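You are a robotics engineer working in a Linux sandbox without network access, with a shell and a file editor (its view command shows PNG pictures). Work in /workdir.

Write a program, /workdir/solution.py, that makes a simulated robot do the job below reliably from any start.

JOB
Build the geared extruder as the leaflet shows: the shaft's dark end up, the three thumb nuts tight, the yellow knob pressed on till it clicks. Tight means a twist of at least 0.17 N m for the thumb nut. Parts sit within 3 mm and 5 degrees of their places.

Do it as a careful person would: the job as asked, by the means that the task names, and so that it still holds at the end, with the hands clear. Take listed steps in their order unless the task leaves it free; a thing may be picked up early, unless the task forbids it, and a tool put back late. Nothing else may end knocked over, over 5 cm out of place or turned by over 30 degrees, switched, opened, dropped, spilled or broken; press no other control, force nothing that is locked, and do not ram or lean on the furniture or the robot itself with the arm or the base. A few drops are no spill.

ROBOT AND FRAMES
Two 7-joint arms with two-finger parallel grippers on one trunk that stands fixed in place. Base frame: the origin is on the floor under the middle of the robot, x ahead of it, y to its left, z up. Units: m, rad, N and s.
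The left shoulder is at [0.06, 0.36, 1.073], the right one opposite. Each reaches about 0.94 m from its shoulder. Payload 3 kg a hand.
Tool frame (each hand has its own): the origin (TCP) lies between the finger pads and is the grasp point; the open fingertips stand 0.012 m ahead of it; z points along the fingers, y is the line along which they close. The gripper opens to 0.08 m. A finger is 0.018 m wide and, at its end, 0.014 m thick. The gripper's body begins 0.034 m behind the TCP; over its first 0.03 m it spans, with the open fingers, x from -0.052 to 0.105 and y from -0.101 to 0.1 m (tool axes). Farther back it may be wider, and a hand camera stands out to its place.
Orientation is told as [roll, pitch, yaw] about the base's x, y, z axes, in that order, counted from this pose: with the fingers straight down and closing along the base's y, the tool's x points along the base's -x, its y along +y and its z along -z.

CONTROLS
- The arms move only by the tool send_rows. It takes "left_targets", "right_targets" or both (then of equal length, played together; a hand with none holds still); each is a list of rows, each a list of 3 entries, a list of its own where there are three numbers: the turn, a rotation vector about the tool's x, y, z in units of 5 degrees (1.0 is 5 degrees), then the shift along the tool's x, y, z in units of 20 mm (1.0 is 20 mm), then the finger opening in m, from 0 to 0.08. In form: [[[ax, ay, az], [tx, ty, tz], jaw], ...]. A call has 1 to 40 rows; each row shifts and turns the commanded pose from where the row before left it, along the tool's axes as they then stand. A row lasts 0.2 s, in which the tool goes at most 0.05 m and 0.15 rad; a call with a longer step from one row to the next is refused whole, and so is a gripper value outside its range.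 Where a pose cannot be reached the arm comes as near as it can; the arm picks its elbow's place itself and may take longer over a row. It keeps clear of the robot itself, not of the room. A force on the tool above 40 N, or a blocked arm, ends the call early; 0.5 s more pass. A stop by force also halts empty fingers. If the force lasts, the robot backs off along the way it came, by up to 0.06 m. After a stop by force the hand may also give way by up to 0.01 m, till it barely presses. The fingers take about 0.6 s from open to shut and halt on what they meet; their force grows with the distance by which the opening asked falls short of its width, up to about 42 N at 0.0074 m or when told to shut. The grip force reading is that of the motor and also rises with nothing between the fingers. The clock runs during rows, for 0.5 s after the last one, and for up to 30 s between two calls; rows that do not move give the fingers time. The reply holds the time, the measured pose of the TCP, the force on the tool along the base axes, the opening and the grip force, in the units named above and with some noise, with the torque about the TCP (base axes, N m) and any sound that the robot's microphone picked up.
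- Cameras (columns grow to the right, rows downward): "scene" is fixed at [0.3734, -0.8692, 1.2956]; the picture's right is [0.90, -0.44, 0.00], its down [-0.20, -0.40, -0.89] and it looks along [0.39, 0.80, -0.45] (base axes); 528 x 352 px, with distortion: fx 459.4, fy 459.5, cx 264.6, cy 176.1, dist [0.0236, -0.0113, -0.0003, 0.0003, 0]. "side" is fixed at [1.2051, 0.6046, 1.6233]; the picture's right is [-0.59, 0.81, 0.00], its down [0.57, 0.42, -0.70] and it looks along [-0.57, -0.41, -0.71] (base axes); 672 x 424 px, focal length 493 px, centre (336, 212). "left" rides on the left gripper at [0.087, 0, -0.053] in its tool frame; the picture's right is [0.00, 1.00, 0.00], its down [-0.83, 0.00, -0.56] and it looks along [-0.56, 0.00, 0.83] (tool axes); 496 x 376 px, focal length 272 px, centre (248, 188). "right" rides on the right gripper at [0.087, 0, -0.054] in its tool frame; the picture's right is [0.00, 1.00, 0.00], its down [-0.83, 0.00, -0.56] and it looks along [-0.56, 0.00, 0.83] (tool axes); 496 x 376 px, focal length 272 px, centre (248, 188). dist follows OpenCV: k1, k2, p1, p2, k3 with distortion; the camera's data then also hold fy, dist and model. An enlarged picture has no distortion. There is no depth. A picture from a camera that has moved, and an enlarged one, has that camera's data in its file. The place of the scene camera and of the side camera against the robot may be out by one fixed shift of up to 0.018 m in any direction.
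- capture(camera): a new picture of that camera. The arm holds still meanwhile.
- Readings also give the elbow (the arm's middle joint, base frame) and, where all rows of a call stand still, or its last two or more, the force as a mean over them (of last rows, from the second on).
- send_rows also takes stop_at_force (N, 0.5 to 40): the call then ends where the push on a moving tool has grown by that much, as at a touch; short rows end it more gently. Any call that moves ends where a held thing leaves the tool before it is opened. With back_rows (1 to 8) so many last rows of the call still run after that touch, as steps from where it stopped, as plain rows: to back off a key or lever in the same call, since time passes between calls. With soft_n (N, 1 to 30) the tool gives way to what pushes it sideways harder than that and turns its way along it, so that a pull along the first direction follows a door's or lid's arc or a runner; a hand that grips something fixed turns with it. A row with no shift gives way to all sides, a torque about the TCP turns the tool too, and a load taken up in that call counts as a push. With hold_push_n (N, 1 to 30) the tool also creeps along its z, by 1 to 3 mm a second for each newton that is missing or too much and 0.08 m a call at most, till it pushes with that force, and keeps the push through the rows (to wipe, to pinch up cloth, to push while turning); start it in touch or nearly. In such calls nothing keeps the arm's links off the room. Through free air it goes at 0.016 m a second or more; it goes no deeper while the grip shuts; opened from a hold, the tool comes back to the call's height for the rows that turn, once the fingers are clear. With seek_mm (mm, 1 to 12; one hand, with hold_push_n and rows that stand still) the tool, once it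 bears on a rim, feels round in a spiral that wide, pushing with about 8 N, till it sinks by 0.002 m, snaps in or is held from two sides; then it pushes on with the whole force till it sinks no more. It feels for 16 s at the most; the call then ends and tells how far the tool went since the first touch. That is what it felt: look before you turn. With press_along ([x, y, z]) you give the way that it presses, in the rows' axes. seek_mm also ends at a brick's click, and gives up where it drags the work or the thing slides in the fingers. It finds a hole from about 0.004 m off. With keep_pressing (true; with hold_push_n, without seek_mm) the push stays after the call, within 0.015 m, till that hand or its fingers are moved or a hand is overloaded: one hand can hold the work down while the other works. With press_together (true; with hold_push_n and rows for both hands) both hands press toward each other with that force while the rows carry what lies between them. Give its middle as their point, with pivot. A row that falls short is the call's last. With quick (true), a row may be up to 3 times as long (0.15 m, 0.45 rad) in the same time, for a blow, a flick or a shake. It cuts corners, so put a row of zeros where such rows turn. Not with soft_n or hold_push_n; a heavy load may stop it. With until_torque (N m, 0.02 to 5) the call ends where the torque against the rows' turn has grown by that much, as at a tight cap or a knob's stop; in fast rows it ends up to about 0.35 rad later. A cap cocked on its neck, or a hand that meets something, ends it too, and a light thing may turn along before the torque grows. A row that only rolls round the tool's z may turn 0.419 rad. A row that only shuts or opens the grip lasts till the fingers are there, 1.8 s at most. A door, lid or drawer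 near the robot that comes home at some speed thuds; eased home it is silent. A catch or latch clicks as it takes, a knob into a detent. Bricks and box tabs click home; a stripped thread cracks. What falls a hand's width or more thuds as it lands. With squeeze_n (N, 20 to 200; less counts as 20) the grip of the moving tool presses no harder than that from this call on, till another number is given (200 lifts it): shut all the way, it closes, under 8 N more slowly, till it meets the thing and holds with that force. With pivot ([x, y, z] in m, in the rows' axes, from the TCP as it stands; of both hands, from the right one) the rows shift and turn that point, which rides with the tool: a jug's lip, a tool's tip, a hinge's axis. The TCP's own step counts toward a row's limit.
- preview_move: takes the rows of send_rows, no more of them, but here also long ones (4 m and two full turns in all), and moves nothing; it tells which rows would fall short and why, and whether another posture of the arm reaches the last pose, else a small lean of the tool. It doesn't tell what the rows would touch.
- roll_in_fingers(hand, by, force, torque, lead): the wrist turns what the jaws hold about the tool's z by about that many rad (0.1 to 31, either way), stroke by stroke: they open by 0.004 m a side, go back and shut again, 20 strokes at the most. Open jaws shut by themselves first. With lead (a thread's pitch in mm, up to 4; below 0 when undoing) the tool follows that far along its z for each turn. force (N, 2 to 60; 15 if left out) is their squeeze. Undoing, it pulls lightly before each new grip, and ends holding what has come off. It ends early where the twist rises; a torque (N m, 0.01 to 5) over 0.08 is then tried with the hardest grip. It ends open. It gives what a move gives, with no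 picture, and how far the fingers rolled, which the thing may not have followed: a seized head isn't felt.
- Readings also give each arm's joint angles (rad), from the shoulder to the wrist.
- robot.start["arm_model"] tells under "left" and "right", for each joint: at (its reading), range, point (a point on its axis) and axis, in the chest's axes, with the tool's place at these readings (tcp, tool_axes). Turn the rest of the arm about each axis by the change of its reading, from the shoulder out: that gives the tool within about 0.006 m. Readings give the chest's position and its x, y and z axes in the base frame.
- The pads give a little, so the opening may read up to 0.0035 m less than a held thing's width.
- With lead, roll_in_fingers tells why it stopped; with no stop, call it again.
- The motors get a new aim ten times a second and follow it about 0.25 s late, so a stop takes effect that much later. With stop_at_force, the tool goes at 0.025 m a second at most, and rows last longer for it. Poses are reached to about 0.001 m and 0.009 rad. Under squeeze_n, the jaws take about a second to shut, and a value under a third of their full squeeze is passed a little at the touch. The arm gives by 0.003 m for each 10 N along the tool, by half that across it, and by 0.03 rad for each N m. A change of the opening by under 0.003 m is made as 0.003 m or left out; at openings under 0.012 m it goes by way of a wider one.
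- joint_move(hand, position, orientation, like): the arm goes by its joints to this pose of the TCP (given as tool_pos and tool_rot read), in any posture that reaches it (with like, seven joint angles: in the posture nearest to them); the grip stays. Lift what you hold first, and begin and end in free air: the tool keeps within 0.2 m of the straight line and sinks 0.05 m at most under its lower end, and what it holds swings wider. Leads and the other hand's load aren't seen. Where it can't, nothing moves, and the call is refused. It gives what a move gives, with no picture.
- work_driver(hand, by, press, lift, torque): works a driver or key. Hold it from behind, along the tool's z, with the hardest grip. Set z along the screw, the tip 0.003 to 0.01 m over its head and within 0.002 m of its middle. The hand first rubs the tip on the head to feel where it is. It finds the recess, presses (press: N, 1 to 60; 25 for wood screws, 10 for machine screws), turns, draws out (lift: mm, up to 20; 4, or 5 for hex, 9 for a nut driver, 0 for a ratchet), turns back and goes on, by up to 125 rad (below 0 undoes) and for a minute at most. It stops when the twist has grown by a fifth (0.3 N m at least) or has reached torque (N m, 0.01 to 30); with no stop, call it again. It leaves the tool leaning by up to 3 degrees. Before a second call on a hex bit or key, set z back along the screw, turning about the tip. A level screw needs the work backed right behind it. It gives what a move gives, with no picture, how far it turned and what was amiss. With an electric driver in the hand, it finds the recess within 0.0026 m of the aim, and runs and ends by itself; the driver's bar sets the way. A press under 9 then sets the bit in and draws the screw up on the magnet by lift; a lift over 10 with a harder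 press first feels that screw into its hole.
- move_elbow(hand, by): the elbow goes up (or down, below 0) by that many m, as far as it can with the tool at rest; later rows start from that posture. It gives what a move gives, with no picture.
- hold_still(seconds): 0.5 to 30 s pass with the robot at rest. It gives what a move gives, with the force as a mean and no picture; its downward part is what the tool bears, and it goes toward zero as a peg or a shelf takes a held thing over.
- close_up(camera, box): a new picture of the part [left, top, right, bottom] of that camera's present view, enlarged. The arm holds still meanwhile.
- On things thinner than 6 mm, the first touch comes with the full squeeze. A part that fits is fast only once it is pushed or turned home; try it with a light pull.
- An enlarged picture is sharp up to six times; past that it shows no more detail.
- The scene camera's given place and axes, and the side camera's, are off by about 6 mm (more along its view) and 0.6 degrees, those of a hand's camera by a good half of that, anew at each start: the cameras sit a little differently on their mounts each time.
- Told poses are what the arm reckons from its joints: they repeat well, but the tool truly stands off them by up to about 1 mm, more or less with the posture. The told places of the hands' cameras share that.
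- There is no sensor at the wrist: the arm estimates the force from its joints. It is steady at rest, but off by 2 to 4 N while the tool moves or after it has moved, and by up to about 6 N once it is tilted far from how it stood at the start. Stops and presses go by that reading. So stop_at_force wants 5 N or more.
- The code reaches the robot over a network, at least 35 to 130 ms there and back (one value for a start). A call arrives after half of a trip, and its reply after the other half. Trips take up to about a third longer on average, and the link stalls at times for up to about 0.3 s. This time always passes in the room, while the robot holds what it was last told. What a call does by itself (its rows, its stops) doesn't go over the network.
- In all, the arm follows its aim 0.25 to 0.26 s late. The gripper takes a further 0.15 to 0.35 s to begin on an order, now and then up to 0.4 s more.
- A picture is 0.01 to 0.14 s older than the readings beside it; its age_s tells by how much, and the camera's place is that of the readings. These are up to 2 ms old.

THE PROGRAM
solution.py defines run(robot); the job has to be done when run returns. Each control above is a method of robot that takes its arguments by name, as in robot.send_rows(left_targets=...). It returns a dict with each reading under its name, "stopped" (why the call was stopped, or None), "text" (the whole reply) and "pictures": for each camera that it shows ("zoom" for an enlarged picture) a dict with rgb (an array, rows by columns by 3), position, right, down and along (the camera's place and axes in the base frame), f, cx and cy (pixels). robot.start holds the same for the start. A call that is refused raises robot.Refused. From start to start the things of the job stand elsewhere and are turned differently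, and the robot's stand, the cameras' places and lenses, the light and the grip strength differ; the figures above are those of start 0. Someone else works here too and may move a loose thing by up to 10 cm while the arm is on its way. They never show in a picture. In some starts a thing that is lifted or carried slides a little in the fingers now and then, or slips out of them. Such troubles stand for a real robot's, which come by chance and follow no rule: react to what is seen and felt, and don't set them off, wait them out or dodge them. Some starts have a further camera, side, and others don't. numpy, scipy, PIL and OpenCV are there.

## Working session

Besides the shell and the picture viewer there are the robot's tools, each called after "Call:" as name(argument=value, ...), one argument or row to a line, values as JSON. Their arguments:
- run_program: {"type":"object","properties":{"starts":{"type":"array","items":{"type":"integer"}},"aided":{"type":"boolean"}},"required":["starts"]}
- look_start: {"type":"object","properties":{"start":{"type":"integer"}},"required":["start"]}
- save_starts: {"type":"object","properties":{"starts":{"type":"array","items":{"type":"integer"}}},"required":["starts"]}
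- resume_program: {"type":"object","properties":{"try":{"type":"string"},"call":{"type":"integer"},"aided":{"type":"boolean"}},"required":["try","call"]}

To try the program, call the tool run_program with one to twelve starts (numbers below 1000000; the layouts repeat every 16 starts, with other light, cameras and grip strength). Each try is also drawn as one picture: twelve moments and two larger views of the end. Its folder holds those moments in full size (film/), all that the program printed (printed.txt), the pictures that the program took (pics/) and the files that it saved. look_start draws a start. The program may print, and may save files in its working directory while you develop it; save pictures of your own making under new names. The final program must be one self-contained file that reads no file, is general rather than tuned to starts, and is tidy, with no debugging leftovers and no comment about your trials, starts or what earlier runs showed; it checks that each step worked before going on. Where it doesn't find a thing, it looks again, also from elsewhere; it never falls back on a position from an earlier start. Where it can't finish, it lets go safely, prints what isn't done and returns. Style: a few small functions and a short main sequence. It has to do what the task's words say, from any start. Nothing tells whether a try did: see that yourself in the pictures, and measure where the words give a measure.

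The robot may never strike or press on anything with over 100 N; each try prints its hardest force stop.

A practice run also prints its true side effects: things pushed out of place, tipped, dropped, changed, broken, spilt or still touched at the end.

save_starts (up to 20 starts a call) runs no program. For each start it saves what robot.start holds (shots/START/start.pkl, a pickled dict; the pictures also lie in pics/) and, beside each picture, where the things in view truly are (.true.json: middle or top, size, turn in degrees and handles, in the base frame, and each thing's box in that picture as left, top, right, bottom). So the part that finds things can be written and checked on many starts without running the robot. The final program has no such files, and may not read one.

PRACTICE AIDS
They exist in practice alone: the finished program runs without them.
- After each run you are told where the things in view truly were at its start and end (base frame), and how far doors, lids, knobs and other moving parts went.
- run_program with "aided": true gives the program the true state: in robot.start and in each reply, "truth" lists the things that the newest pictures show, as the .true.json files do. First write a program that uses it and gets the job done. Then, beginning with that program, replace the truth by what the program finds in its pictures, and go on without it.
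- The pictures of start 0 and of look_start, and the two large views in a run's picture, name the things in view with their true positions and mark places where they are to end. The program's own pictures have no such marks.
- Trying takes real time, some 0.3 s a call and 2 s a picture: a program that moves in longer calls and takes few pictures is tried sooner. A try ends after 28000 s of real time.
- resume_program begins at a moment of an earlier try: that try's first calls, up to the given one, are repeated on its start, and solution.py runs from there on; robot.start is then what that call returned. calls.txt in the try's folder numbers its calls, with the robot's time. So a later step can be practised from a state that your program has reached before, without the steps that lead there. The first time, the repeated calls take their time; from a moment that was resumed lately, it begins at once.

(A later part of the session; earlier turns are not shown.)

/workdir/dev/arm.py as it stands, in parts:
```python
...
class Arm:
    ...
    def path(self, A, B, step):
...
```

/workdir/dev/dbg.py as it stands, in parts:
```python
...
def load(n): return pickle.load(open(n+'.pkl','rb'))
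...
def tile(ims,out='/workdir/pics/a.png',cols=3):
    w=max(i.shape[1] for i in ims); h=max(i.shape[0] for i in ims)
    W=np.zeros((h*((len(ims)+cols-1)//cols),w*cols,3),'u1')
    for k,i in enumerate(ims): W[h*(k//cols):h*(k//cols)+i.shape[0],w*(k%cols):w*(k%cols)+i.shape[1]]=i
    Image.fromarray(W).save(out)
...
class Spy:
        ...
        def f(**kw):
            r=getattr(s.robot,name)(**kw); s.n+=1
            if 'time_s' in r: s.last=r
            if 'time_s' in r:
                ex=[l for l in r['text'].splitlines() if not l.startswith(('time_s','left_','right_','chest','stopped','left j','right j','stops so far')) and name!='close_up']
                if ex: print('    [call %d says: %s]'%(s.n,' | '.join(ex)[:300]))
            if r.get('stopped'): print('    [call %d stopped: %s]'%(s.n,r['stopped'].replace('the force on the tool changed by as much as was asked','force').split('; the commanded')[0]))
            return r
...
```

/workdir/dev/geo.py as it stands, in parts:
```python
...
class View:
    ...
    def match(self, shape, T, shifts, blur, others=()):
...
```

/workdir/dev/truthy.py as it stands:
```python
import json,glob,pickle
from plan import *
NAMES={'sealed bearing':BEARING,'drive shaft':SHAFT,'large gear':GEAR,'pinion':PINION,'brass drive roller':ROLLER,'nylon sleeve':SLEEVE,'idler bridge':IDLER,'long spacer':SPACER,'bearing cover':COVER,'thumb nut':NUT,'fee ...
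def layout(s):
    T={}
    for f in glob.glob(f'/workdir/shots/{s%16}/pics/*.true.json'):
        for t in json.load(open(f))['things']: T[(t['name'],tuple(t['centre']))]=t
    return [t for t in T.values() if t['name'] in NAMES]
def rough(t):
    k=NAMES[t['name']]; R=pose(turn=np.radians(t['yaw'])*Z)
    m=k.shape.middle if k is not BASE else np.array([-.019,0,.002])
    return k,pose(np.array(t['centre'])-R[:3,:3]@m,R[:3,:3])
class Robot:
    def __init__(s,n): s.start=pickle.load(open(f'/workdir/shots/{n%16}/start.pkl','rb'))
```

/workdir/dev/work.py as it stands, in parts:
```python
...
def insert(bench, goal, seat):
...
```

```bash
cd /workdir; cat dev/campaign1.py dev/campaign2.py | head -90; cat dev/t_plan.py; ls runs | head -40 | tr '\n' ' '; python3 -c "
import pickle
s=pickle.load(open('shots/0/start.pkl','rb')); print(s['arm_model']['right'])"
```

```text
import sys; sys.path.insert(0,'/workdir/dev')
from lib import *
def view(b,h,P,az,el,dist,flip):
    """camera at distance dist from P; az: heading of the view, el: angle from straight down; flip: camera on the far side"""
    if not flip: R=rpy(0,-(el-0.598),az)
    else: R=rpy(0,el+0.598,az+np.pi)
    along=R@[-.563,0,.8265]; p=np.asarray(P)-dist*along-R@[.087,0,-.0535]
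    return p,R
def run(robot):
    b=Bot(robot); h='right'
    B=np.array([.795,-.096,.81]); k=0
    b.move('left',[0.4,0.4,1.05])
    for az,el,dist in ((0.3,.6,.2),(0.3,1.0,.17),(0,1.45,.2),(0.8,1.3,.2),(1.57,1.4,.21),(1.57,.7,.2),(1.57,.1,.2),(0.5,0.1,.2),(-0.6,0.2,.2),(-0.7,0.7,.2),(-0.7,1.3,.2),(-1.2,.9,.2)):
        p,R=view(b,h,B,az,el,dist,False)
        q=b.pose(h)[0]; b.move(h,[q[0],q[1],max(q[2],.95)]); b.move(h,[p[0],p[1],max(p[2],.95)],R); b.move(h,p,R); b.still(h)
        print(k,p.round(3),(b.pose(h)[0]-p).round(4),b.last['stopped'])
        b.zoom(h,B,.055,f'c{k}'); k+=1
    for nm,P,half,views in (('cover',[.835,-.324,.763],.048,((1.2,.1,.2),(0,1.2,.2),(1.4,.9,.2))),
                      ('idler',[.785,-.22,.767],.035,((0,.1,.2),(0,1.3,.2),(1.57,1.2,.2),(-1.2,.9,.24))),
                      ('knob',[.699,-.335,.757],.02,((0,.1,.18),(0,1.5,.16),(1,1.,.16))),
                      ('nut',[.693,-.382,.756],.02,((0,.1,.18),(0,1.5,.16),(1,1.,.16))),
                      ('spacer',[.724,-.062,.767],.025,((0,.3,.2),(0,1.4,.16))),
                      ('pinion',[.765,-.013,.758],.02,((.3,.1,.22),(0,1.35,.2)))):
        for j,(az,el,dist) in enumerate(views):
            p,R=view(b,h,P,az,el,dist,False)
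            q=b.pose(h)[0]; b.move(h,[q[0],q[1],max(q[2],.92)]); b.move(h,[p[0],p[1],max(p[2],.92)],R); b.move(h,p,R); b.still(h)
            print(nm,j,p.round(3),(b.pose(h)[0]-p).round(4),b.last['stopped'])
            b.zoom(h,P,half,f'{nm}{j}')
    b.move(h,[.6,-.2,1.0],rpy(0,0,0)); b.move(h,[.5,-.4,1.0]); h='left'; k=0
    for az,el,dist in ((-0.3,.6,.2),(-.6,1.2,.2),(-1.4,1.2,.2),(-1.4,.5,.2),(0.4,.7,.2)):
        p,R=view(b,h,B,az,el,dist,False)
        q=b.pose(h)[0]; b.move(h,[q[0],q[1],max(q[2],.95)]); b.move(h,[p[0],p[1],max(p[2],.95)],R); b.move(h,p,R); b.still(h)
        print(k,p.round(3),(b.pose(h)[0]-p).round(4),b.last['stopped'])
        b.zoom(h,B,.055,f'd{k}'); k+=1
    for nm,P,half,views in (('gear',[.82,.11,.763],.033,((0,.1,.2),(0,1.25,.2))),
                      ('bearing',[.745,.085,.758],.015,((0,.1,.18),(0,1.45,.16))),
                      ('shaft',[.745,.205,.78],.04,((0,.5,.2),(0,1.5,.16))),
                      ('sleeve',[.855,.195,.759],.015,((0,.2,.18),(-.7,1.25,.17))),
                      ('roller',[.661,.215,.745],.015,((0,.1,.18),(0,1.5,.14)))):
        for j,(az,el,dist) in enumerate(views):
            p,R=view(b,h,P,az,el,dist,False)
            q=b.pose(h)[0]; b.move(h,[q[0],q[1],max(q[2],.92)]); b.move(h,[p[0],p[1],max(p[2],.92)],R); b.move(h,p,R); b.still(h)
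            print(nm,j,p.round(3),(b.pose(h)[0]-p).round(4),b.last['stopped'])
            b.zoom(h,P,half,f'{nm}{j}')
import sys; sys.path.insert(0,'/workdir/dev')
from dbg import *
from arm import *
np.set_printoptions(precision=3,suppress=True,linewidth=150)
def rpy(p,r,pi,y): return pose(p,Rotation.from_euler('xyz',[r,pi,y]).as_matrix()@FINGERS_DOWN)
def up(T,d): return pose([0,0,d])@T
def run(robot):
    R=Arm(robot,'right'); L=Arm(robot,'left')
    L.move(rpy([.45,.4,1.05],0,0,0))
    B=np.array([.795,-.1,.81])
    for a,s in ((R,1),(L,-1)):
        for k,(az,tilt,spin) in enumerate(((0,.25,0),(.7,.35,-.9),(-.7,.35,.9),(0,.3,-1.7),(0,.35,-3.0))):
            d=unit((B-a.shoulder)*[1,1,0]); axis=-Z*np.cos(tilt)+np.sin(tilt)*(pose(turn=az*Z)[:3,:3]@d)
            T=a.posed(B,axis,spin); cam=T@a.mount; T[:3,3]+=B-.21*cam[:3,2]-cam[:3,3]
            a.move(T); a.move(T); print(a.name,k,np.array(a.posture(a.tool)),a.reading[a.name+'_joint angles'],(a.tool-T)[:3,3]*1e3)
            keep(a,f'base_{a.name}{k}',B,.055)
        T=rpy([.66,-.36*s,.95],0,0,0); a.move(T)
        for k,w in enumerate((.08,.05,.025,.014)):
            a.grip(w); a.wait(); keep(a,f'fing_{a.name}{k}',apply(a.tool,np.array([0,0,-.005])),(w/2+.022)*.76)
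        if a is L:
            for k,(p,pit) in enumerate((([.61,.215,.80],-.3),([.63,.215,.83],0.1),([.6,.215,.785],-.75))):
                a.grip(.08); a.move(rpy(p,0,pit,0)); keep(a,f'roller{k}',np.array([.661,.215,.745]),.01)
            a.move(rpy([.7,.15,.9],0,0,0)); T=a.posed([.775,.125,.86],np.array([.4,-.1,-1]),-3.1); a.move(T); keep(a,'gear',np.array([.82,.11,.763]),.032)
            a.move(up(T,.1))
        a.move(rpy([.5,-.4*s,1.05],0,0,0))
    a=R; a.grip(0.02)
    for pit,roll in ((0,0),(-.2,0),(-.4,0),(.2,0),(-.6,0),(0,.2),(0,0)):
        T=rpy([.715,-.27,.775],roll,pit,0); a.move(up(T,.04),T); a.wait(3); show(a,'free')
        a.move(up(T,-.02),step=.001,stop_at_force=5); show(a,f'touch {pit} {roll}'); a.wait(3); show(a,'  rest'); a.move(up(T,.02))
    # hand body on the single post; closing axis along y
    a.grip(.02); post=np.array([.795,-.053,.8505])
    for dx,dy in ((0,.065),(.012,.065),(.018,.065),(.022,.065),(.026,.065),(-.018,.065),(-.022,.065)):
        T=rpy([0,0,0],0,-.12,0); T[:3,3]=post-T[:3,:3]@[dx,dy,-.028]
        a.move(up(T,.09),up(T,.03),T); a.move(T)
        a.move(T@pose([0,0,.022]),step=.001,stop_at_force=5); a.wait(3); show(a,f'body {dx} {dy}'); print('    post top in tool',apply(inv(a.tool),post)*1e3); a.move(T,up(T,.09))
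import sys,time
from dbg import *
from work import *
from truthy import *
np.set_printoptions(precision=1,suppress=True,linewidth=170)
REST={NUT:90,PINION:106,KNOB:57,SPACER:90}
def world(s):
    b=Bench(Robot(s)); K={k.name:k for k in KINDS}; L=layout(s)
    cover=[t for t in L if t['name']=='bearing cover'][0]; b.base=Thing(BASE,pose([.795,cover['centre'][1]+.209,.798],-np.pi/2*Z))
    for n,T,_,_ in pickle.load(open('/tmp/ref%d.pkl'%s,'rb')):
        k=K[n]; t=min((t for t in L if NAMES[t['name']] is k),key=lambda t:norm(t['centre']-T[:3,3])); tilt=t['tilt']
        if tilt==0 or (tilt==180 and k.reversible): T=pose(turn=heading_of(T)*Z)
        elif len(k.spins)>1:
            h=np.arctan2(T[1,2],T[0,2]); T=pose(turn=h*Z)@pose(turn=np.radians(tilt)*Y)@pose(turn=-np.radians(k.grips[0].heading)*Z)
        T=k.resting(T); T=pose(np.array(t['centre'])*(1,1,0)+max(.74,t['centre'][2]-apply(T,k.shape.middle)[2])*Z)@T; b.things.append(Thing(k,T))
    return b
if __name__=='__main__':
  only=sys.argv[1].split(',')
  for s in map(int,sys.argv[2:]):
    b=world(s); print('layout',s,b.base.T[:3,3]*1e3)
    for seat in STEPS:
        thing=min((t for t in b.things if t.kind is seat.kind and not t.seated), key=lambda t: norm(t.middle - b.base.middle))
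        for _ in range(4 if 'all' in only or thing.kind.name.split()[-1] in only or ('odd' in only and tilt_of(thing.T)>.05) else 0):
            try: plan,direct=choose_plan(b,thing,seat)
            except Trouble as e: print(thing.kind.name,'NO PLAN',np.degrees(tilt_of(thing.T))); break
            tell('plan',plan,direct,b,thing); thing.T=plan.goal
            if direct: break
            k=thing.kind; h=np.arctan2(thing.T[1,2],thing.T[0,2]); spot=np.r_[thing.middle[:2],.74]
            if tilt_of(thing.T)>.9 and k in REST: thing.T=pose(spot,h*Z)@k.resting(pose(turn=np.radians(REST[k])*Y)@pose(turn=-np.radians(k.grips[0].heading)*Z))
            elif tilt_of(thing.T)<.7: thing.T=pose(spot)@k.resting(pose(turn=heading_of(thing.T)*Z))
        thing.T=seat_pose(b,seat); thing.seated=True
        if 'all' in only or 'push' in only:
            for o in seat.presses:
                try: plan_push(b,thing,seat,o)
                except Trouble as e: print(e)
            if seat.kind is NUT: arm,g,st,sp=widest_stroke(b,thing,seat); print('   strokes',arm.name,'span %.0f'%np.degrees(sp),'pitch %.0f'%np.degrees(np.pi-tilt_of(g.tool)),g.tool[:3,3]/MM,'g %.1f'%g.cost)
002_start0 003_start0 004_start0 005_start1 006_start8 007_start8 008_start0 008_start13 008_start6 009_start7 010_start7 010_start8 011_start7 012_start7 013_start7 014_start7 014_start8 015_start8 016_start10 016_start8 017_start10 018_start10 019_start10 019_start7 019_start8 020_start10 021_start10 022_start10 023_start10 024_start10 025_start10 026_start10 027_start10 028_start0 028_start1 028_start11 028_start12 028_start13 028_start2 028_start3 {'at': [0.23335, -0.11537, 0.09844, 2.18027, 0.01326, 1.07582, 0.3255], 'range': [[-2.86234, 2.86234], [-1.72788, 1.72788], [-2.86234, 2.86234], [0.10472, 3.03687],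 [-2.86234, 2.86234], [-0.57596, 3.12414], [-3.64774, 2.07694]], 'point': [[0.06, -0.36, 0.0], [0.06, -0.36, 0.0], [0.0246, -0.3684, 0.3139], [0.1021, -0.3417, 0.3234], [0.4591, -0.2202, 0.2137], [0.4591, -0.2202, 0.2137], [0.5425, -0.1921, 0.1067]], 'axis': [[0.0, 0.0, 1.0], [-0.2313, 0.9729, 0.0], [-0.112, -0.0266, 0.9934], [-0.3252, 0.9456, -0.0113], [0.834, 0.2811, -0.4747], [-0.3192, 0.9477, 0.0004], [0.0002, 0.0005, -1.0]], 'slides': [False, False, False, False, False, False, False], 'tcp': [0.5426, -0.192, 0.0067], 'tool_axes': [[-1.0, 0.0005, -0.0002], [0.0005, 1.0, 0.0005], [0.0002, 0.0005, -1.0]]}
```

```bash
cd /workdir; for s in 48 49 50 51 53 54 55 56 58 59 61 63; do echo "--- $s"; dev/lg 031_start$s "checkpoint 0 " | sed '/checkpoint 1 /q' | grep  "direct\|staging\|slid\|seated\|push\|in hand" | head -12 | cut -c1-120; done 2>&1
```

```text
--- 48
bearing direct left cost 8.2 g 5.1 tilt 0>0 lean 29>29 w22 tcp [ 1.5 0. 18.8] z -2.0 closing 113 call 145 cpu 176
 in hand [-0.78 -0.32 0.65] [-0.18 -0.12 -0.03]
 slid [ 0.3 -0.9 0.6] [ 0.3 -0. 0.1] F [0.6, -1.9, 3.3] w 0.0206 c156 t328 
 seated at [-0.13 0.31 4.29]
 push right cost 0.4 pitch 0 tcp [ 0.01 -42. 13.4 ]
 pushed [ 0.9 -0.3 -2.5] [ 0.2 -3.6 -0.3] F [0.7, 0.2, 3.5] w 0.08 c166 t349 
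 seated at [-0.09 0.35 0.56]
--- 49
bearing direct right cost 5.2 g 2.6 tilt 0>0 lean 0>0 w22 tcp [ 0. 0. 16.] z -2.0 closing -90 call 147 cpu 143
 in hand [-1.51 -0.13 1.02] [ 0.08 -0.67 0.01]
 slid [-0.4 -1.1 0.1] [0.1 0.1 0. ] F [1.6, 0.6, 0.6] w 0.0209 c157 t301 
 seated at [-0.22 -0.04 1.66]
 push right cost 0.3 pitch 0 tcp [ -0.01 -42.01 13.4 ]
 pushed [1.5 0.4 3.1] [-0.5 -3.4 -0.2] F [-1.1, 1.3, 2.9] w 0.0796 c166 t316 
 seated at [-0.12 0.17 1.75]
 push right cost 0.3 pitch 0 tcp [ -0.01 -42.01 13.4 ]
 pushed [1.6 0.1 3. ] [-0.2 -3.6 -0.2] F [1.2, -0.5, 1.7] w 0.0799 c174 t329 
 seated at [-0.13 0.14 1.5 ]
--- 50
bearing direct right cost 5.2 g 2.6 tilt 0>0 lean 0>0 w22 tcp [ 0. 0. 16.] z -2.0 closing -90 call 145 cpu 122
 in hand [-1.42 0.32 1.57] [ 0.05 0.42 -0.03]
 slid [-0.4 0.5 0.3] [-0. 0.1 -0.1] F [-2.1, 0.5, 1.0] w 0.0205 c155 t285 
 seated at [-0.05 -0.17 3.36]
 push right cost 0.3 pitch 0 tcp [ -0.02 -42. 13.4 ]
 pushed [ 0.8 0.1 -2.6] [ 0.1 -3.4 -0.2] F [-1.0, 0.2, 1.6] w 0.0799 c164 t301 
 seated at [-0.06 -0.01 -0.21]
--- 51
bearing direct left cost 4.8 g 2.6 tilt 0>0 lean 0>0 w22 tcp [ 0. 0. 16.] z -2.0 closing 90 call 144 cpu 129
 in hand [-1.93 0.29 0.91] [-0.06 -0.11 0.02]
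 slid [-0.4 -0.1 0. ] [ 0.2 0. -0.1] F [-0.1, -0.9, 1.7] w 0.0208 c154 t279 
 seated at [-0.19 -0.51 3.64]
 push left cost 0.3 pitch 0 tcp [ 0.03 -42.01 13.4 ]
 pushed [ 1.8 -1.6 -2.5] [-0.5 -3.6 0.1] F [-1.6, -0.2, 3.3] w 0.0797 c163 t294 
 seated at [ 0.13 0.13 -0.4 ]
--- 53
bearing direct left cost 8.1 g 5.1 tilt 0>0 lean 29>29 w22 tcp [ 1.5 0. 18.8] z -2.0 closing 112 call 147 cpu 171
 in hand [-1.36 0.58 0.89] [-0.15 -0.43 0.23]
 slid [ 0.4 -0.2 1.9] [-0.3 -0.4 0.1] F [-0.2, -1.8, 5.8] w 0.0202 c158 t331 
 seated at [-0.12 0.41 2.69]
 push right cost 0.4 pitch 0 tcp [ -0.01 -42. 13.4 ]
 pushed [2.5 0.5 3.3] [ 0.5 -3. -0.4] F [0.2, -2.6, 3.1] w 0.08 c169 t353 
 seated at [-1.04 -0.79 6.7 ]
 push right cost 0.4 pitch 0 tcp [ -0.01 -42. 13.4 ]
 pushed [1.7 0.5 2.7] [ 0.8 -3.6 -0.4] F [-1.5, -1.8, 3.6] w 0.08 c177 t366 
 seated at [-1.15 -0.81 7.02]
bearing direct left cost 8.1 g 5.1 tilt 0>0 lean 29>29 w22 tcp [ 1.5 0. 18.8] z -2.0 closing 112 call 216 cpu 222
 in hand [-1.47 0.43 0.61] [-0.27 -0.12 0.1 ]
--- 54
bearing direct left cost 8.1 g 5.1 tilt 0>0 lean 29>29 w22 tcp [ 1.5 0. 18.8] z -2.0 closing 112 call 145 cpu 165
 in hand [-1.08 0.43 0.18] [ 0.26 0.2 -0.06]
 slid [0.4 0.5 2. ] [ 0.2 -0.1 -0.1] F [-1.1, -2.8, 3.0] w 0.0202 c156 t319 
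 seated at [-0.09 0.51 3.04]
 push right cost 0.4 pitch 0 tcp [ 0. -41.99 13.4 ]
 pushed [ 2.5 -0.7 2.9] [ 0.7 -3.2 -0.3] F [-1.2, -0.3, 3.6] w 0.08 c169 t342 
 seated at [-0.69 -0.3 6.32]
 push right cost 0.4 pitch 0 tcp [ 0. -42. 13.4]
 pushed [ 2.3 -0.1 2.6] [ 0.7 -3.4 -0.5] F [-1.7, -0.5, 3.6] w 0.08 c177 t355 
 seated at [-0.68 -0.3 6.28]
bearing direct left cost 8.1 g 5.1 tilt 0>0 lean 29>29 w22 tcp [ 1.5 0. 18.8] z -2.0 closing 112 call 229 cpu 217
 in hand [-1.31 0.43 0.03] [-0.07 0.08 0.06]
--- 55
bearing direct left cost 8.1 g 5.1 tilt 0>0 lean 29>29 w22 tcp [ 1.5 0. 18.8] z -2.0 closing 112 call 144 cpu 74
 in hand [ 1.14 0.24 -1.36] [ 0.17 1.09 -0.22]
 slid [ 0.6 -0. 1.8] [ 0.1 -0. -0. ] F [-2.6, 0.9, 4.6] w 0.0204 c154 t257 
 in hand [-1.92 -0.44 -0.99] [-0.28 3.68 0.14]
--- 56
bearing direct right cost 5.2 g 2.6 tilt 0>0 lean 0>0 w22 tcp [ 0. 0. 16.] z -2.0 closing -90 call 144 cpu 145
 in hand [-1.59 -0.01 1.29] [-0.24 -0.68 -0.01]
 slid [ 0.6 -0.6 0.1] [-0.1 0.3 0.1] F [0.3, 0.2, 1.4] w 0.0205 c154 t285 
 seated at [0.01 0.33 1.11]
--- 58
bearing direct right cost 7.1 g 4.9 tilt 0>0 lean 16>16 w22 tcp [ 4.1 0. 18. ] z -2.0 closing -158 call 143 cpu 173
 in hand [ 1.07 -0.24 -1.43] [ 0.31 0.08 -0.12]
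 slid [0.7 0.4 2.4] [ 0.2 -0. 0.1] F [-0.8, -1.4, 0.7] w 0.02 c153 t320 
 in hand [ 1.21 -0.13 -0.95] [ 0.04 -1.92 -0.09]
bearing direct right cost 6.3 g 3.4 tilt 13>0 lean 13>0 w22 tcp [-5. 0. 16.] z -2.0 closing -158 call 178 cpu 179
bearing direct right cost 5.5 g 2.6 tilt 0>0 lean 0>0 w22 tcp [ 0. 0. 16.] z -2.0 closing -90 call 190 cpu 185
 in hand [-1.82 -0.69 1.26] [-0.18 -0.27 -0.01]
--- 59
bearing direct right cost 7.1 g 4.9 tilt 0>0 lean 16>16 w22 tcp [ 4.1 0. 18. ] z -2.0 closing -158 call 145 cpu 179
 in hand [-1.79 0.08 1.11] [ 0.19 -0.07 -0.08]
 slid [-0.2 0.7 1.1] [ 0.1 -0.1 0. ] F [1.6, -0.6, 2.7] w 0.0205 c155 t322 
 seated at [-0.12 -0.01 4.24]
 push right cost 0.3 pitch 0 tcp [ -0. -42.01 13.4 ]
 pushed [ 2.3 0.7 -2.6] [ 0.1 -3.2 -0.1] F [-0.7, -0.8, 2.0] w 0.0799 c165 t341 
 seated at [-0.2 0.26 -0.05]
--- 61
bearing direct left cost 7.0 g 4.9 tilt 0>0 lean 16>16 w22 tcp [ 4.1 0. 18. ] z -2.0 closing -158 call 145 cpu 168
 in hand [ 0.64 0.24 -0.89] [-0.01 0.53 -0.08]
 slid [ 0.5 -0.1 1.9] [ 0.2 0. -0.1] F [0.6, 0.6, 3.1] w 0.0207 c156 t321 
 seated at [0.14 0.25 4.13]
 push left cost 0.3 pitch 0 tcp [ -0.02 -42.01 13.4 ]
 pushed [ 0.6 -0.5 -0.9] [-0.2 -2. 0.2] F [1.6, 0.1, 1.4] w 0.0801 c173 t350 
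 seated at [0.1 0.19 0.2 ]
--- 63
bearing direct right cost 5.3 g 2.6 tilt 0>0 lean 0>0 w22 tcp [ 0. 0. 16.] z -2.0 closing -90 call 149 cpu 87
 in hand [-1.8 -0.38 0.48] [ 0.03 -0.24 0.01]
 slid [ 0.1 -0. 0.1] [-0. -0.2 0. ] F [-1.0, -0.1, 1.7] w 0.0208 c159 t273 
 seated at [-0.2 0.28 1.42]
 push right cost 0.3 pitch 0 tcp [ -0. -42. 13.4]
 pushed [ 1.5 -0.3 3.3] [-0.1 -2.9 -0.1] F [-0.9, 0.4, 6.1] w 0.0799 c168 t287 
 seated at [-0.02 0.52 1.2 ]
 push right cost 0.3 pitch 0 tcp [ -0. -42. 13.4]
 pushed [ 1.9 0.6 -3. ] [ 0.1 -3.6 -0.2] F [0.4, 0.3, 4.6] w 0.0799 c176 t301 
 seated at [-0.07 -0.06 -0.18]
```

```bash
cd /workdir; ls runs/031_start49 | grep -v "^[fv][0-9]" ; cat runs/031_start49/printed.txt | head; python3 - <<'E'
import sys; sys.path.insert(0,'/workdir/dev')
from dbg import *
import glob
fs=['031_start49/f029_bearing','031_start49/f032_bearing','031_start49/f038_bearing']
for s in (56,63): fs+= [f[14:-4] for f in sorted(glob.glob('/workdir/runs/031_start%d/f0*_bearing.jpg'%s))[1:4]]
tile([np.clip(np.array(Image.open('/workdir/runs/'+f+'.jpg'))*1.2,0,255).astype('u1') for f in fs])
E
```

```text
calls.txt
ck_0.pkl
ck_1.pkl
film
film.png
log.txt
pics
printed.txt
solution.py
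```

View /workdir/pics/a.png

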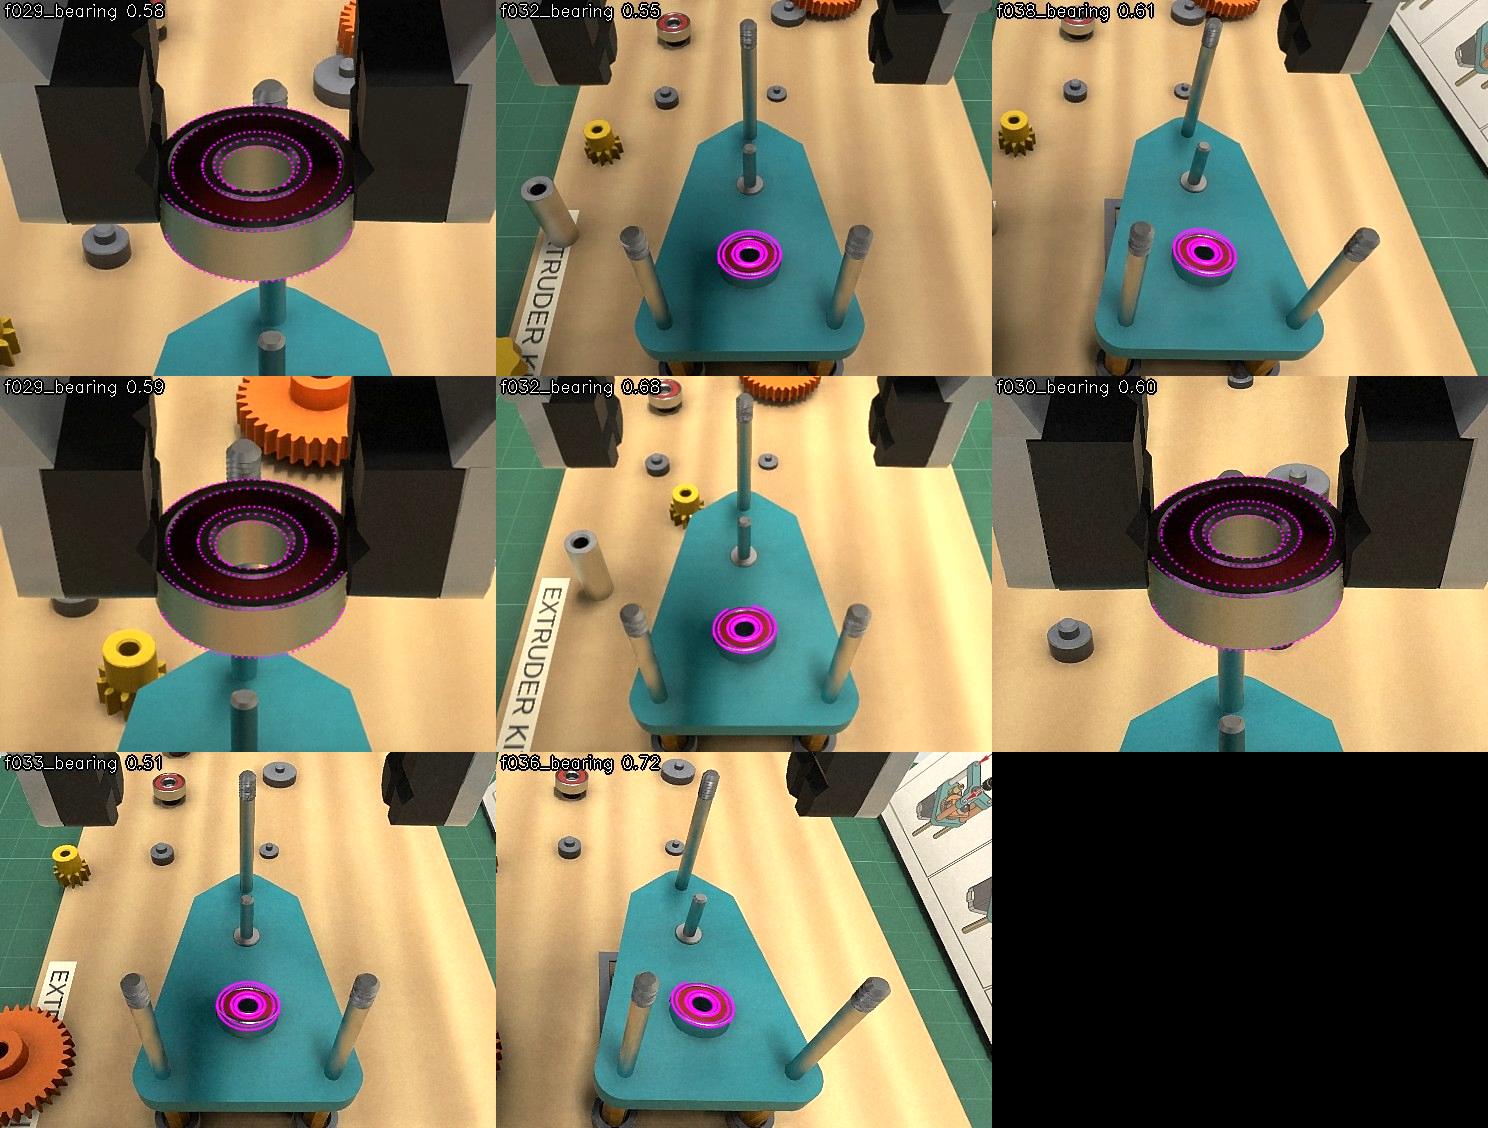

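```bash
cd /workdir; python3 - <<'E'
import re,glob,numpy as np
for run in sorted(glob.glob('runs/031_*')):
    L=open(run+'/log.txt').read().splitlines()
    for i,l in enumerate(L):
        m=re.match(r'(.*) (direct|staging) (left|right) .*lean (\d+)>(\d+)',l)
        if m: name,lean,first=m[1],m[5],True
        if 'in hand' in l:
            m=re.search(r'score (\S+) moved \[(.*?)\] turned \[(.*?)\]',L[i-1]); mv=np.array(m[2].split(),float); t=np.array(m[3].split(),float)
            if first and (np.linalg.norm(mv)>2.3 or np.linalg.norm(t)>2): print(run[-2:],name,lean,m[1],mv,t,l)
            first=False
E
grep -h "left the\|leaves\|slip" runs/031_*/log.txt | cut -c1-200 | head; for s in 50 61 59; do echo "--- $s"; dev/lg 031_start$s "checkpoint 2 " | grep -v "feel" | head -24 | cut -c1-140; done
```

```text
48 idler bridge 12 0.73 [-0.37 -0.12 -0.29] [-2.1  0.2 -2.5]    in hand [0.18 0.37 0.26] [0.34 2.07 2.52]
48 bearing 22 0.54 [-0.52 -1.06  0.44] [-7.2  4.7 -0.1]    in hand [ 0.93  0.08 -0.84] [-1.44  8.46  0.68]
50 large gear 36 0.64 [ 0.12 -1.58  0.08] [-0.6  1.   7.9]    in hand [-1.19 -0.71  0.77] [-3.74 -0.07 -7.08]
50 large gear 4 0.55 [ 0.24  0.33 -0.32] [0.1 0.3 4.6]    in hand [-0.11  0.39  0.33] [-0.33  0.32 -4.62]
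51 large gear 4 0.58 [-0.33  0.95  0.21] [-0.3  0.2 10. ]    in hand [ 0.44  0.9  -0.25] [-0.39  0.17 -9.98]
58 bearing 0 0.55 [ 0.69  1.82 -1.26] [0.3 0.2 0. ]    in hand [-1.82 -0.69  1.26] [-0.18 -0.27 -0.01]
    [call 192 stopped: stopped in row 11 (left hand): the held thing left the tool]
The large gear: stopped in row 11 (left hand): the held thing left the tool; the commanded pose is now the measured one.
--- 50
== checkpoint 2 call 184 t 336
large gear direct left cost 6.9 g 3.5 tilt 7>0 lean 30>36 w20 tcp [-2.3 0. 26. ] z 1.0 closing 121 call 184 cpu 125
 f041_gear score 0.72 moved [-0.49 0.49 0.97] tilt 6.6
 lifted [-0. 0. 19.8] [0. 0.1 0.1] F [0.0, 2.7, -1.4] w 0.0175 c190 t349 
 f042_gear score 0.64 moved [ 0.12 -1.58 0.08] tilt 1.4
 in hand [-1.19 -0.71 0.77] [-3.74 -0.07 -7.08]
 f044_shaft score 0.83 moved [-0.04 -0.04 -0.01] tilt 0.9
 slid [ 0.7 -0.5 55.3] [ 0.1 -0.2 0.1] F [-1.3, 3.3, -1.1] w 0.0175 c194 t356 
 f045_gear score 0.63 moved [ 0.08 -0.12 -0.02] tilt 0.1
 in hand [-0.1 0.03 0.09] [-0.03 0.12 -0.02]
 f047_shaft score 0.86 moved [-0.1 -0.06 -0.01] tilt 1.1
 slid [ 1.2 -1.7 55. ] [-0.1 -0.1 0.1] F [-0.4, 1.5, 0.2] w 0.0175 c207 t376 
 f048_gear score 0.61 moved [-0.01 0.03 -0.01] tilt 0.6
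 in hand [ 0.03 0. -0.01] [0.02 0.33 0.05]
 f050_shaft score 0.87 moved [-0.04 -0.03 -0.02] tilt 1.3
 slid [ 1.1 -1. 55. ] [-0.2 0. -0.1] F [-0.7, 3.2, 0.1] w 0.0175 c220 t395 
The large gear: it does not slide on.
 v051_gear score 0.81 like 0.00 weight 31 at [ 643.2 -116.3 747.8] tilt 0.0 low -0.2
large gear direct right cost 2.3 g 1.7 tilt 0>0 lean 4>4 w20 tcp [-0.9 0. 23.7] z 1.0 closing 162 call 242 cpu 128
 f052_gear score 0.63 moved [ 0.62 -0.3 0.76] tilt 0.2
 lifted [-0.2 0. 20. ] [ 0.1 -0. 0.2] F [-3.0, 1.8, -1.5] w 0.0182 c248 t445 
 f053_gear score 0.55 moved [ 0.24 0.33 -0.32] tilt 0.5
 in hand [-0.11 0.39 0.33] [-0.33 0.32 -4.62]
 f055_shaft score 0.68 moved [ 0.03 0.08 -0.01] tilt 0.8
--- 61
== checkpoint 2 call 192 t 381
large gear direct left cost 2.7 g 2.1 tilt 0>0 lean 8>8 w20 tcp [-0.8 0. 24.2] z 1.0 closing -3 call 192 cpu 170
 f041_gear score 0.70 moved [0.75 0.56 1.02] tilt 0.2
 lifted [-0.4 -0.1 19.2] [ 0.3 -0.1 -0. ] F [0.0, 1.0, -0.4] w 0.0183 c198 t393 
 f042_gear score 0.64 moved [ 0.3 -0.12 -0.33] tilt 0.3
 in hand [0.26 0.1 0.37] [-0.24 0.06 -0.21]
 f044_shaft score 0.61 moved [ 0. -0. 0.] tilt 0.9
 slid [-0.5 0.1 52.9] [-0.3 0. -0. ] F [0.0, 0.3, 0.0] w 0.0177 c202 t400 
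 f045_gear score 0.24 moved [-0.85 -0.23 1.71] tilt 1.1
 in hand [-0.59 0.27 -1.8 ] [ 1.41 1.35 -8.18]
The large gear: it sits badly in the fingers.
 v046_gear score 0.80 like 0.00 weight 96 at [643.2 145.5 748.2] tilt 0.0 low 0.2
large gear direct left cost 2.7 g 2.1 tilt 0>0 lean 8>8 w20 tcp [-0.8 0. 24.2] z 1.0 closing -3 call 226 cpu 174
 f047_gear score 0.68 moved [-0.63 -0.3 1.22] tilt 0.1
 lifted [-0.5 -0. 20.2] [-0.1 0. 0.1] F [0.1, 0.5, -1.4] w 0.0186 c232 t451 
 f048_gear score 0.64 moved [ 0. 0.38 -0.55] tilt 0.4
 in hand [-0.09 -0.37 0.55] [-0.06 0.18 -0.22]
 f050_shaft score 0.52 moved [ 0. 0.02 -0. ] tilt 0.9
 slid [-0.8 -0.2 51.2] [ 0.3 0.1 -0.2] F [0.5, 0.9, 0.9] w 0.0183 c236 t460 
 f051_gear score 0.22 moved [-0.94 -1.21 0.1 ] tilt 1.3
 in hand [-0.85 1.26 -0.22] [-1.01 0.74 0.11]
The large gear: it sits badly in the fingers.
 v052_gear score 0.57 like 0.00 weight 52 at [643.7 145.4 750.1] tilt 4.8 low -0.1
large gear direct left cost 2.7 g 2.1 tilt 5>0 lean 3>8 w20 tcp [-0.8 0. 24.2] z 1.0 closing -3 call 260 cpu 178
--- 59
== checkpoint 2 call 185 t 376
large gear direct left cost 5.3 g 2.8 tilt 0>0 lean 29>29 w20 tcp [ 1.5 0. 24.2] z 1.0 closing 111 call 185 cpu 181
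 f041_gear score 0.63 moved [-0.67 1.34 0.37] tilt 0.2
 lifted [-0.4 0.1 19.8] [ 0.1 0.3 -0.1] F [-1.1, -0.5, -4.1] w 0.0178 c191 t387 
The large gear: stopped in row 11 (left hand): the held thing left the tool; the commanded pose is now the measured one.
 [call 198 says: left hand out of reach, approached as far as the arm can: row 4 (row 4: the arm is stretched; short by 0.012 m and 0.0 rad)
 v042_gear score 0.00 like 0.00 weight -14 at [839.6 97.9 758.9] tilt 135.6 low -0.4
The large gear: it is not in sight.
The large gear: it is not in sight.
FAILED Traceback (most recent call last):
 File "/workdir/dev/dbg.py", line 121, in drive
 W.mount(b,W.STEPS[k],tries); checkpoint(b,robot,k+1); print('wall',time.strftime('%X'))
 ~~~~~~~^^^^^^^^^^^^^^^^^^^^
 File "/workdir/dev/work.py", line 416, in mount
 raise Trouble("the %s could not be mounted" % seat.kind.name)
bench.Trouble: the large gear could not be mounted

00:57:12 280.4637225
```

```bash
cd /workdir; for s in 50 61; do echo "--- $s"; dev/lg 031_start$s "checkpoint 2 " | head -32 | grep "feel\|slid" | cut -c1-140; done; python3 - <<'E'
import sys; sys.path.insert(0,'/workdir/dev')
from dbg import *
import glob
fs=[glob.glob('/workdir/runs/031_start%d/f%03d_*.jpg'%a)[0] for a in ((50,42),(50,44),(50,45),(61,42),(61,44),(61,45))]
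tile([np.clip(np.array(Image.open(f))*1.2,0,255).astype('u1') for f in fs])
E
```

```text
--- 50
 slid [ 0.7 -0.5 55.3] [ 0.1 -0.2 0.1] F [-1.3, 3.3, -1.1] w 0.0175 c194 t356 
 feel [ 0.5 -0.6 -0.2] [-0.2 -0.5 0.1] F [-1.8, 3.4, 9.9] w 0.0175 c195 t357 
 feel [ 0.9 0.7 -0.2] [ 0.1 0.1 -0.4] F [-0.6, 2.6, 7.1] w 0.0175 c196 t359 
 feel [-1.7 0.2 -0.4] [0.2 0.3 0.2] F [1.5, 2.4, 5.7] w 0.0175 c197 t360 
 feel [ 1.2 -1.6 -0.2] [0.1 0. 0.2] F [0.7, 2.2, 7.0] w 0.0175 c198 t362 
 feel [ 0.8 1.1 -0.3] [-0. -0.1 -0.3] F [-0.4, 1.3, 4.5] w 0.0175 c199 t363 
 feel [-1.2 2. -0.5] [-0.3 0.3 0.1] F [0.3, 1.4, 6.0] w 0.0175 c200 t365 
 feel [-1.6 -1.5 -0.2] [ 0.1 -0.3 0.3] F [0.4, 3.3, 4.8] w 0.0175 c201 t366 
 slid [ 1.2 -1.7 55. ] [-0.1 -0.1 0.1] F [-0.4, 1.5, 0.2] w 0.0175 c207 t376 
 feel [ 0.2 0.2 -0.2] [-0.3 -0.3 -0. ] F [-0.7, 2.0, 9.2] w 0.0175 c208 t377 
 feel [ 0.5 0.2 -0.1] [-0. 0.2 -0.4] F [-1.0, 1.2, 5.5] w 0.0175 c209 t378 
 feel [-0.5 0.3 0. ] [ 0.1 0. -0.2] F [0.1, 1.6, 5.2] w 0.0175 c210 t380 
 feel [ 0.7 -1.2 0. ] [ 0.1 -0. 0.3] F [-1.4, 1.8, 6.4] w 0.0175 c211 t381 
 feel [1.6 0.4 0.3] [-0. -0. 0.2] F [-1.5, 1.1, 6.3] w 0.0175 c212 t383 
 feel [-1.8 1.9 0.1] [-0. -0. -0.2] F [0.3, 1.8, 6.7] w 0.0175 c213 t384 
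 feel [-2.2 -1.6 0.1] [ 0. -0. -0.2] F [-0.9, 2.9, 5.7] w 0.0175 c214 t386 
 slid [ 1.1 -1. 55. ] [-0.2 0. -0.1] F [-0.7, 3.2, 0.1] w 0.0175 c220 t395 
 feel [ 0.6 -0.9 0. ] [-0.2 -0.3 0.1] F [-1.9, 3.4, 8.9] w 0.0175 c221 t396 
 feel [0. 0.1 0.1] [0.1 0.2 0.1] F [-1.9, 2.9, 5.9] w 0.0175 c222 t398 
--- 61
 slid [-0.5 0.1 52.9] [-0.3 0. -0. ] F [0.0, 0.3, 0.0] w 0.0177 c202 t400 
 feel [ 0.8 -0.6 -1.9] [-0.1 -0.4 -0.1] F [-1.0, 0.9, 8.4] w 0.0177 c203 t401 
 feel [ 0.1 1. -2.1] [0.2 0.3 0. ] F [0.6, 0.1, 6.2] w 0.0177 c204 t402 
 feel [-0.9 -0.3 -2.2] [0.1 0.1 0. ] F [0.7, 0.2, 6.2] w 0.0177 c205 t404 
 feel [ 0.8 -1.7 -2. ] [ 0. -0. 0.1] F [-1.6, 0.6, 7.1] w 0.0177 c206 t405 
 feel [ 1.3 1.5 -1.8] [-0. -0.1 0.1] F [-0.2, -0.8, 5.4] w 0.0177 c207 t407 
 feel [-1.4 2.2 -2.2] [-0. -0.1 0.1] F [-0.1, -0.8, 5.8] w 0.0177 c208 t408 
 feel [-2.7 -1.4 -2.5] [0.1 0.1 0.1] F [-1.2, 0.9, 6.7] w 0.0177 c209 t409 
 slid [-0.8 -0.2 51.2] [ 0.3 0.1 -0.2] F [0.5, 0.9, 0.9] w 0.0183 c236 t460 
 feel [ 0.3 -0.5 -0.4] [-0.1 -0.3 -0. ] F [-1.0, 0.7, 8.6] w 0.0183 c237 t461 
 feel [ 0.6 0.7 -0.9] [-0.1 -0.2 -0. ] F [-0.5, 1.2, 7.6] w 0.0177 c238 t462 
 feel [-0.9 0. -0.9] [ 0.1 -0.1 0. ] F [-0.1, 0.9, 5.0] w 0.0177 c239 t464 
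 feel [ 0.1 -1.1 -0.8] [-0.1 0.1 -0. ] F [-1.2, 1.3, 5.6] w 0.0177 c240 t465 
 feel [ 1.7 0.7 -0.7] [-0.1 0.1 -0. ] F [-0.5, 0.0, 5.6] w 0.0177 c241 t467 
 feel [-1.2 1.9 -1. ] [ 0.1 -0. 0. ] F [0.0, 0.1, 5.5] w 0.0177 c242 t468 
```

View /workdir/pics/a.png

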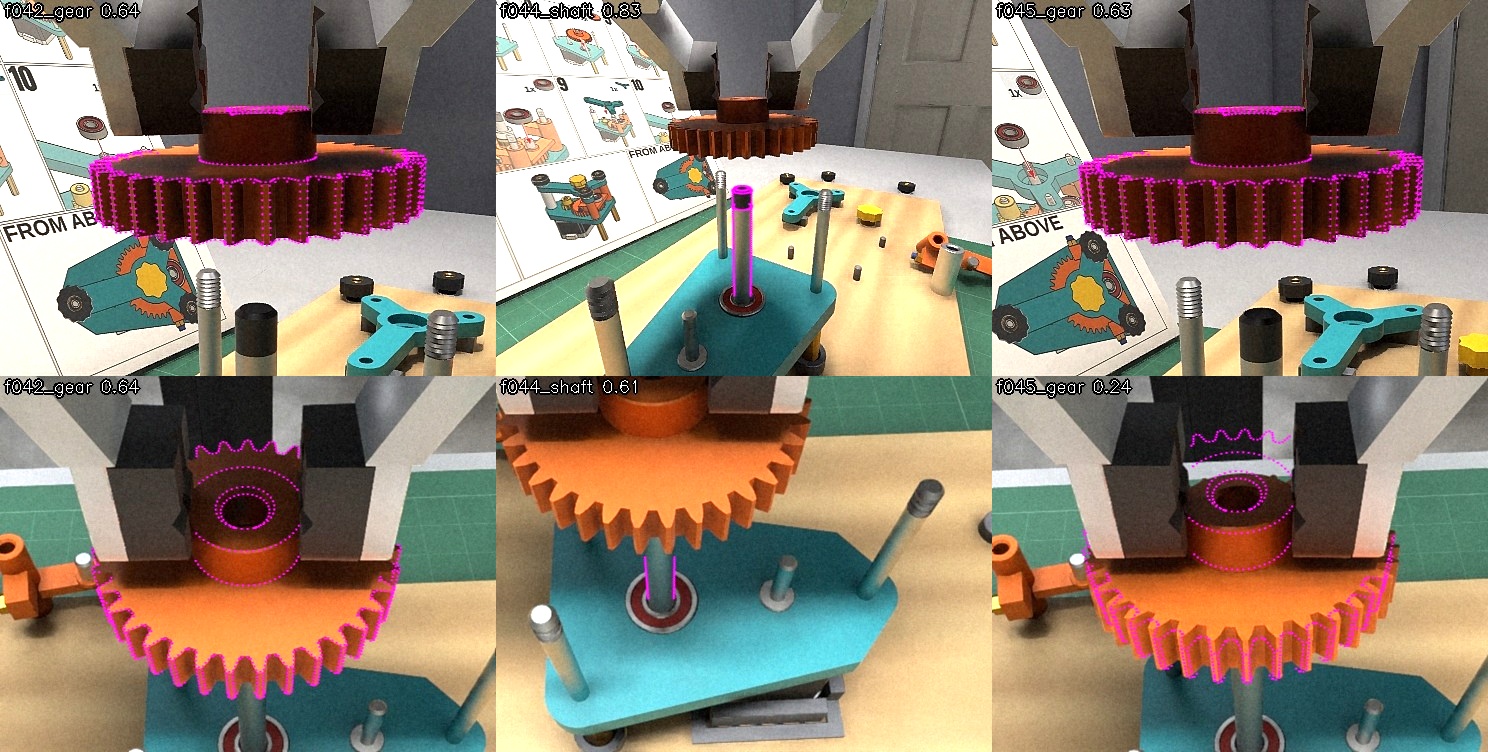

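```bash
cd /workdir; grep -h calibration runs/031_*/log.txt | cut -c1-150 | head -12; python3 - <<'E'
import re,glob,numpy as np
np.set_printoptions(precision=2,suppress=True,linewidth=170)
for run in sorted(glob.glob('runs/031_*')):
    txt=open(run+'/log.txt').read(); a,b=txt.split('== checkpoint 0')
    at=np.array([m.split() for m in re.findall(r'_base score \S+ moved \[.*?\] turned \[.*?\] at \[(.*?)\]',b)],float)
    low=[(m[0][:3],float(m[2])) for m in re.findall(r'v\d+_(\w+) score 0.[678]\d like \S+ weight \S+ at \[.*?\] tilt (0\.\d) low (\S+)',a)]
    print(run[-2:],len(at),'sd',at.std(0),'z mean %.1f'%at[:,2].mean(),' '.join('%s%.1f'%l for l in low))
E
cat runs/031_start49/pics/$(ls runs/031_start49/pics | grep zoom.json | head -1)
```

```text
  calibration right [ 1.41 -5.49 -2.41] [-0.16  0.04  0.17] base [-5.53  1.77  1.02] [ 0.16 -0.48 -0.13] rms [0.06 0.03 0.18 0.13 0.33 0.05]
  calibration left [ 0.91 -0.27 -6.65] [0.27 0.59 0.02] base [-0.24  0.07  0.49] [-0.09 -0.06  0.03] rms [0.09 0.08 0.21 0.08 0.06 0.03]
  calibration right [-1.44 -2.   -5.74] [ 0.1  -0.11  0.2 ] base [-5.73 -2.24  4.16] [-0.14 -0.04 -0.3 ] rms [0.1  0.18 0.31 0.1  0.09 0.04]
  calibration left [ 0.08 -2.16  0.21] [-0.1  -0.13  0.2 ] base [-0.08  0.47 -1.06] [-0.07  0.12  0.14] rms [0.2  0.16 0.26 0.03 0.07 0.02]
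  calibration right [ 1.37 -0.8   3.55] [ 0.19 -0.03  0.01] base [-0.67  1.25 -3.48] [-0.13 -0.13 -0.15] rms [0.15 0.2  0.25 0.09 0.04 0.04]
  calibration left [-1.7   1.2  -1.56] [-0.18 -0.18  0.18] base [0.33 0.09 0.29] [-0.12  0.01  0.1 ] rms [0.09 0.09 0.11 0.03 0.05 0.02]
  calibration right [ 1.26  1.15 -1.07] [-0.36  0.   -0.  ] base [2.34 1.45 3.03] [ 0.1  -0.41  0.09] rms [0.07 0.05 0.22 0.09 0.04 0.02]
  calibration left [-2.57 -2.21 -9.59] [0.15 0.27 0.16] base [ 0.08 -0.8   0.41] [-0.03 -0.1   0.01] rms [0.09 0.19 0.18 0.07 0.06 0.02]
  calibration right [ 1.36  0.79 -3.25] [ 0.19 -0.16  0.42] base [-1.82  0.47  3.34] [ 0.15  0.1  -0.38] rms [0.06 0.17 0.24 0.12 0.06 0.01]
  calibration left [ 0.6   2.66 -6.85] [ 0.06 -0.2  -0.2 ] base [ 0.18 -0.75  0.05] [-0.08 -0.01 -0.18] rms [0.08 0.15 0.09 0.08 0.08 0.05]
  calibration right [-0.12  2.38 -0.34] [-0.5   0.11  0.16] base [4.71 0.31 3.18] [ 0.31 -0.64 -0.04] rms [0.03 0.06 0.16 0.09 0.04 0.04]
  calibration left [-2.23 -2.71  1.87] [ 0.09 -0.    0.09] base [0.5  0.02 1.01] [-0.04 -0.09 -0.15] rms [0.03 0.14 0.1  0.05 0.06 0.05]
48 46 sd [0.22 0.35 0.3 ] z mean 797.5 bri9.3 bea14.9 bea15.0 bea15.0 nut1.7 nut10.3 nut1.4 pin8.9 rol10.6 sle16.2 sha9.6 spa10.4
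49 9 sd [0.19 0.25 0.71] z mean 797.5 cov18.9 kno10.9 bea13.4 bea13.5 bea14.0 nut11.0 nut2.1 nut1.6 pin9.3 rol0.3 sha8.1 spa10.8
50 43 sd [0.22 0.44 0.23] z mean 797.8 cov19.0 kno10.4 bea15.1 bea14.7 bea15.1 nut2.0 nut10.9 nut1.6 pin8.9 rol1.4 sle16.4 sha9.9 spa10.8
51 28 sd [0.31 0.33 0.23] z mean 798.1 gea8.6 kno10.3 bea14.6 bea14.7 bea14.8 nut1.7 nut10.3 pin8.8 rol10.7 sle16.8 sha9.0 spa10.9
53 12 sd [0.29 0.71 0.3 ] z mean 797.8 gea14.6 kno10.7 bea15.3 bea14.6 bea14.6 nut2.0 nut11.1 rol1.3 sha9.4 spa11.1
54 17 sd [0.7 0.4 0.4] z mean 797.7 cov18.7 gea10.3 kno10.5 bea15.2 bea15.1 bea15.6 nut10.8 pin9.2 rol10.8 sle17.2 sha9.8
55 2 sd [0.95 2.15 0.  ] z mean 797.7 gea15.1 bri9.3 kno10.6 bea14.5 bea14.6 bea14.8 nut10.5 nut1.9 nut10.9 pin8.7 rol1.6 sle16.1 sha9.8 spa11.2
56 5 sd [0.3  0.39 0.12] z mean 797.8 gea15.5 bri9.2 kno10.6 bea14.1 bea14.8 bea14.8 nut1.9 nut10.6 nut2.3 pin8.9 rol2.2 sle16.7 sha9.5 spa10.4
58 3 sd [2.28 0.29 0.08] z mean 797.3 cov19.1 gea9.4 bri9.3 kno11.0 bea14.5 bea14.5 bea14.5 nut1.9 nut10.0 pin8.6 rol10.3 sle16.1 sha9.7 spa10.7
59 6 sd [0.23 0.14 0.38] z mean 797.4 gea9.3 kno10.2 bea15.1 bea15.0 bea15.3 nut1.4 nut10.4 nut10.4 rol11.1 sle17.0 sha9.7 spa10.4
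61 9 sd [0.22 0.2  0.19] z mean 798.0 cov19.6 gea9.1 bri9.8 kno11.4 bea15.3 bea14.8 bea15.0 nut11.3 rol1.8 sle16.8 sha9.6 spa11.5
63 17 sd [0.35 0.31 0.44] z mean 798.2 gea9.4 bri9.8 bea14.1 bea14.5 bea14.6 nut2.3 nut11.1 pin8.5 rol1.1 sle16.2 sha9.4
{"position": [0.6307, -0.0504, 1.1041], "right": [0.0013, 1.0, 0.0002], "down": [0.8978, -0.0012, 0.4403], "along": [0.4403, -0.0005, -0.8978], "f": 366.2, "cx": 247.3, "cy": 206.1, "age_s": 0.102}
```

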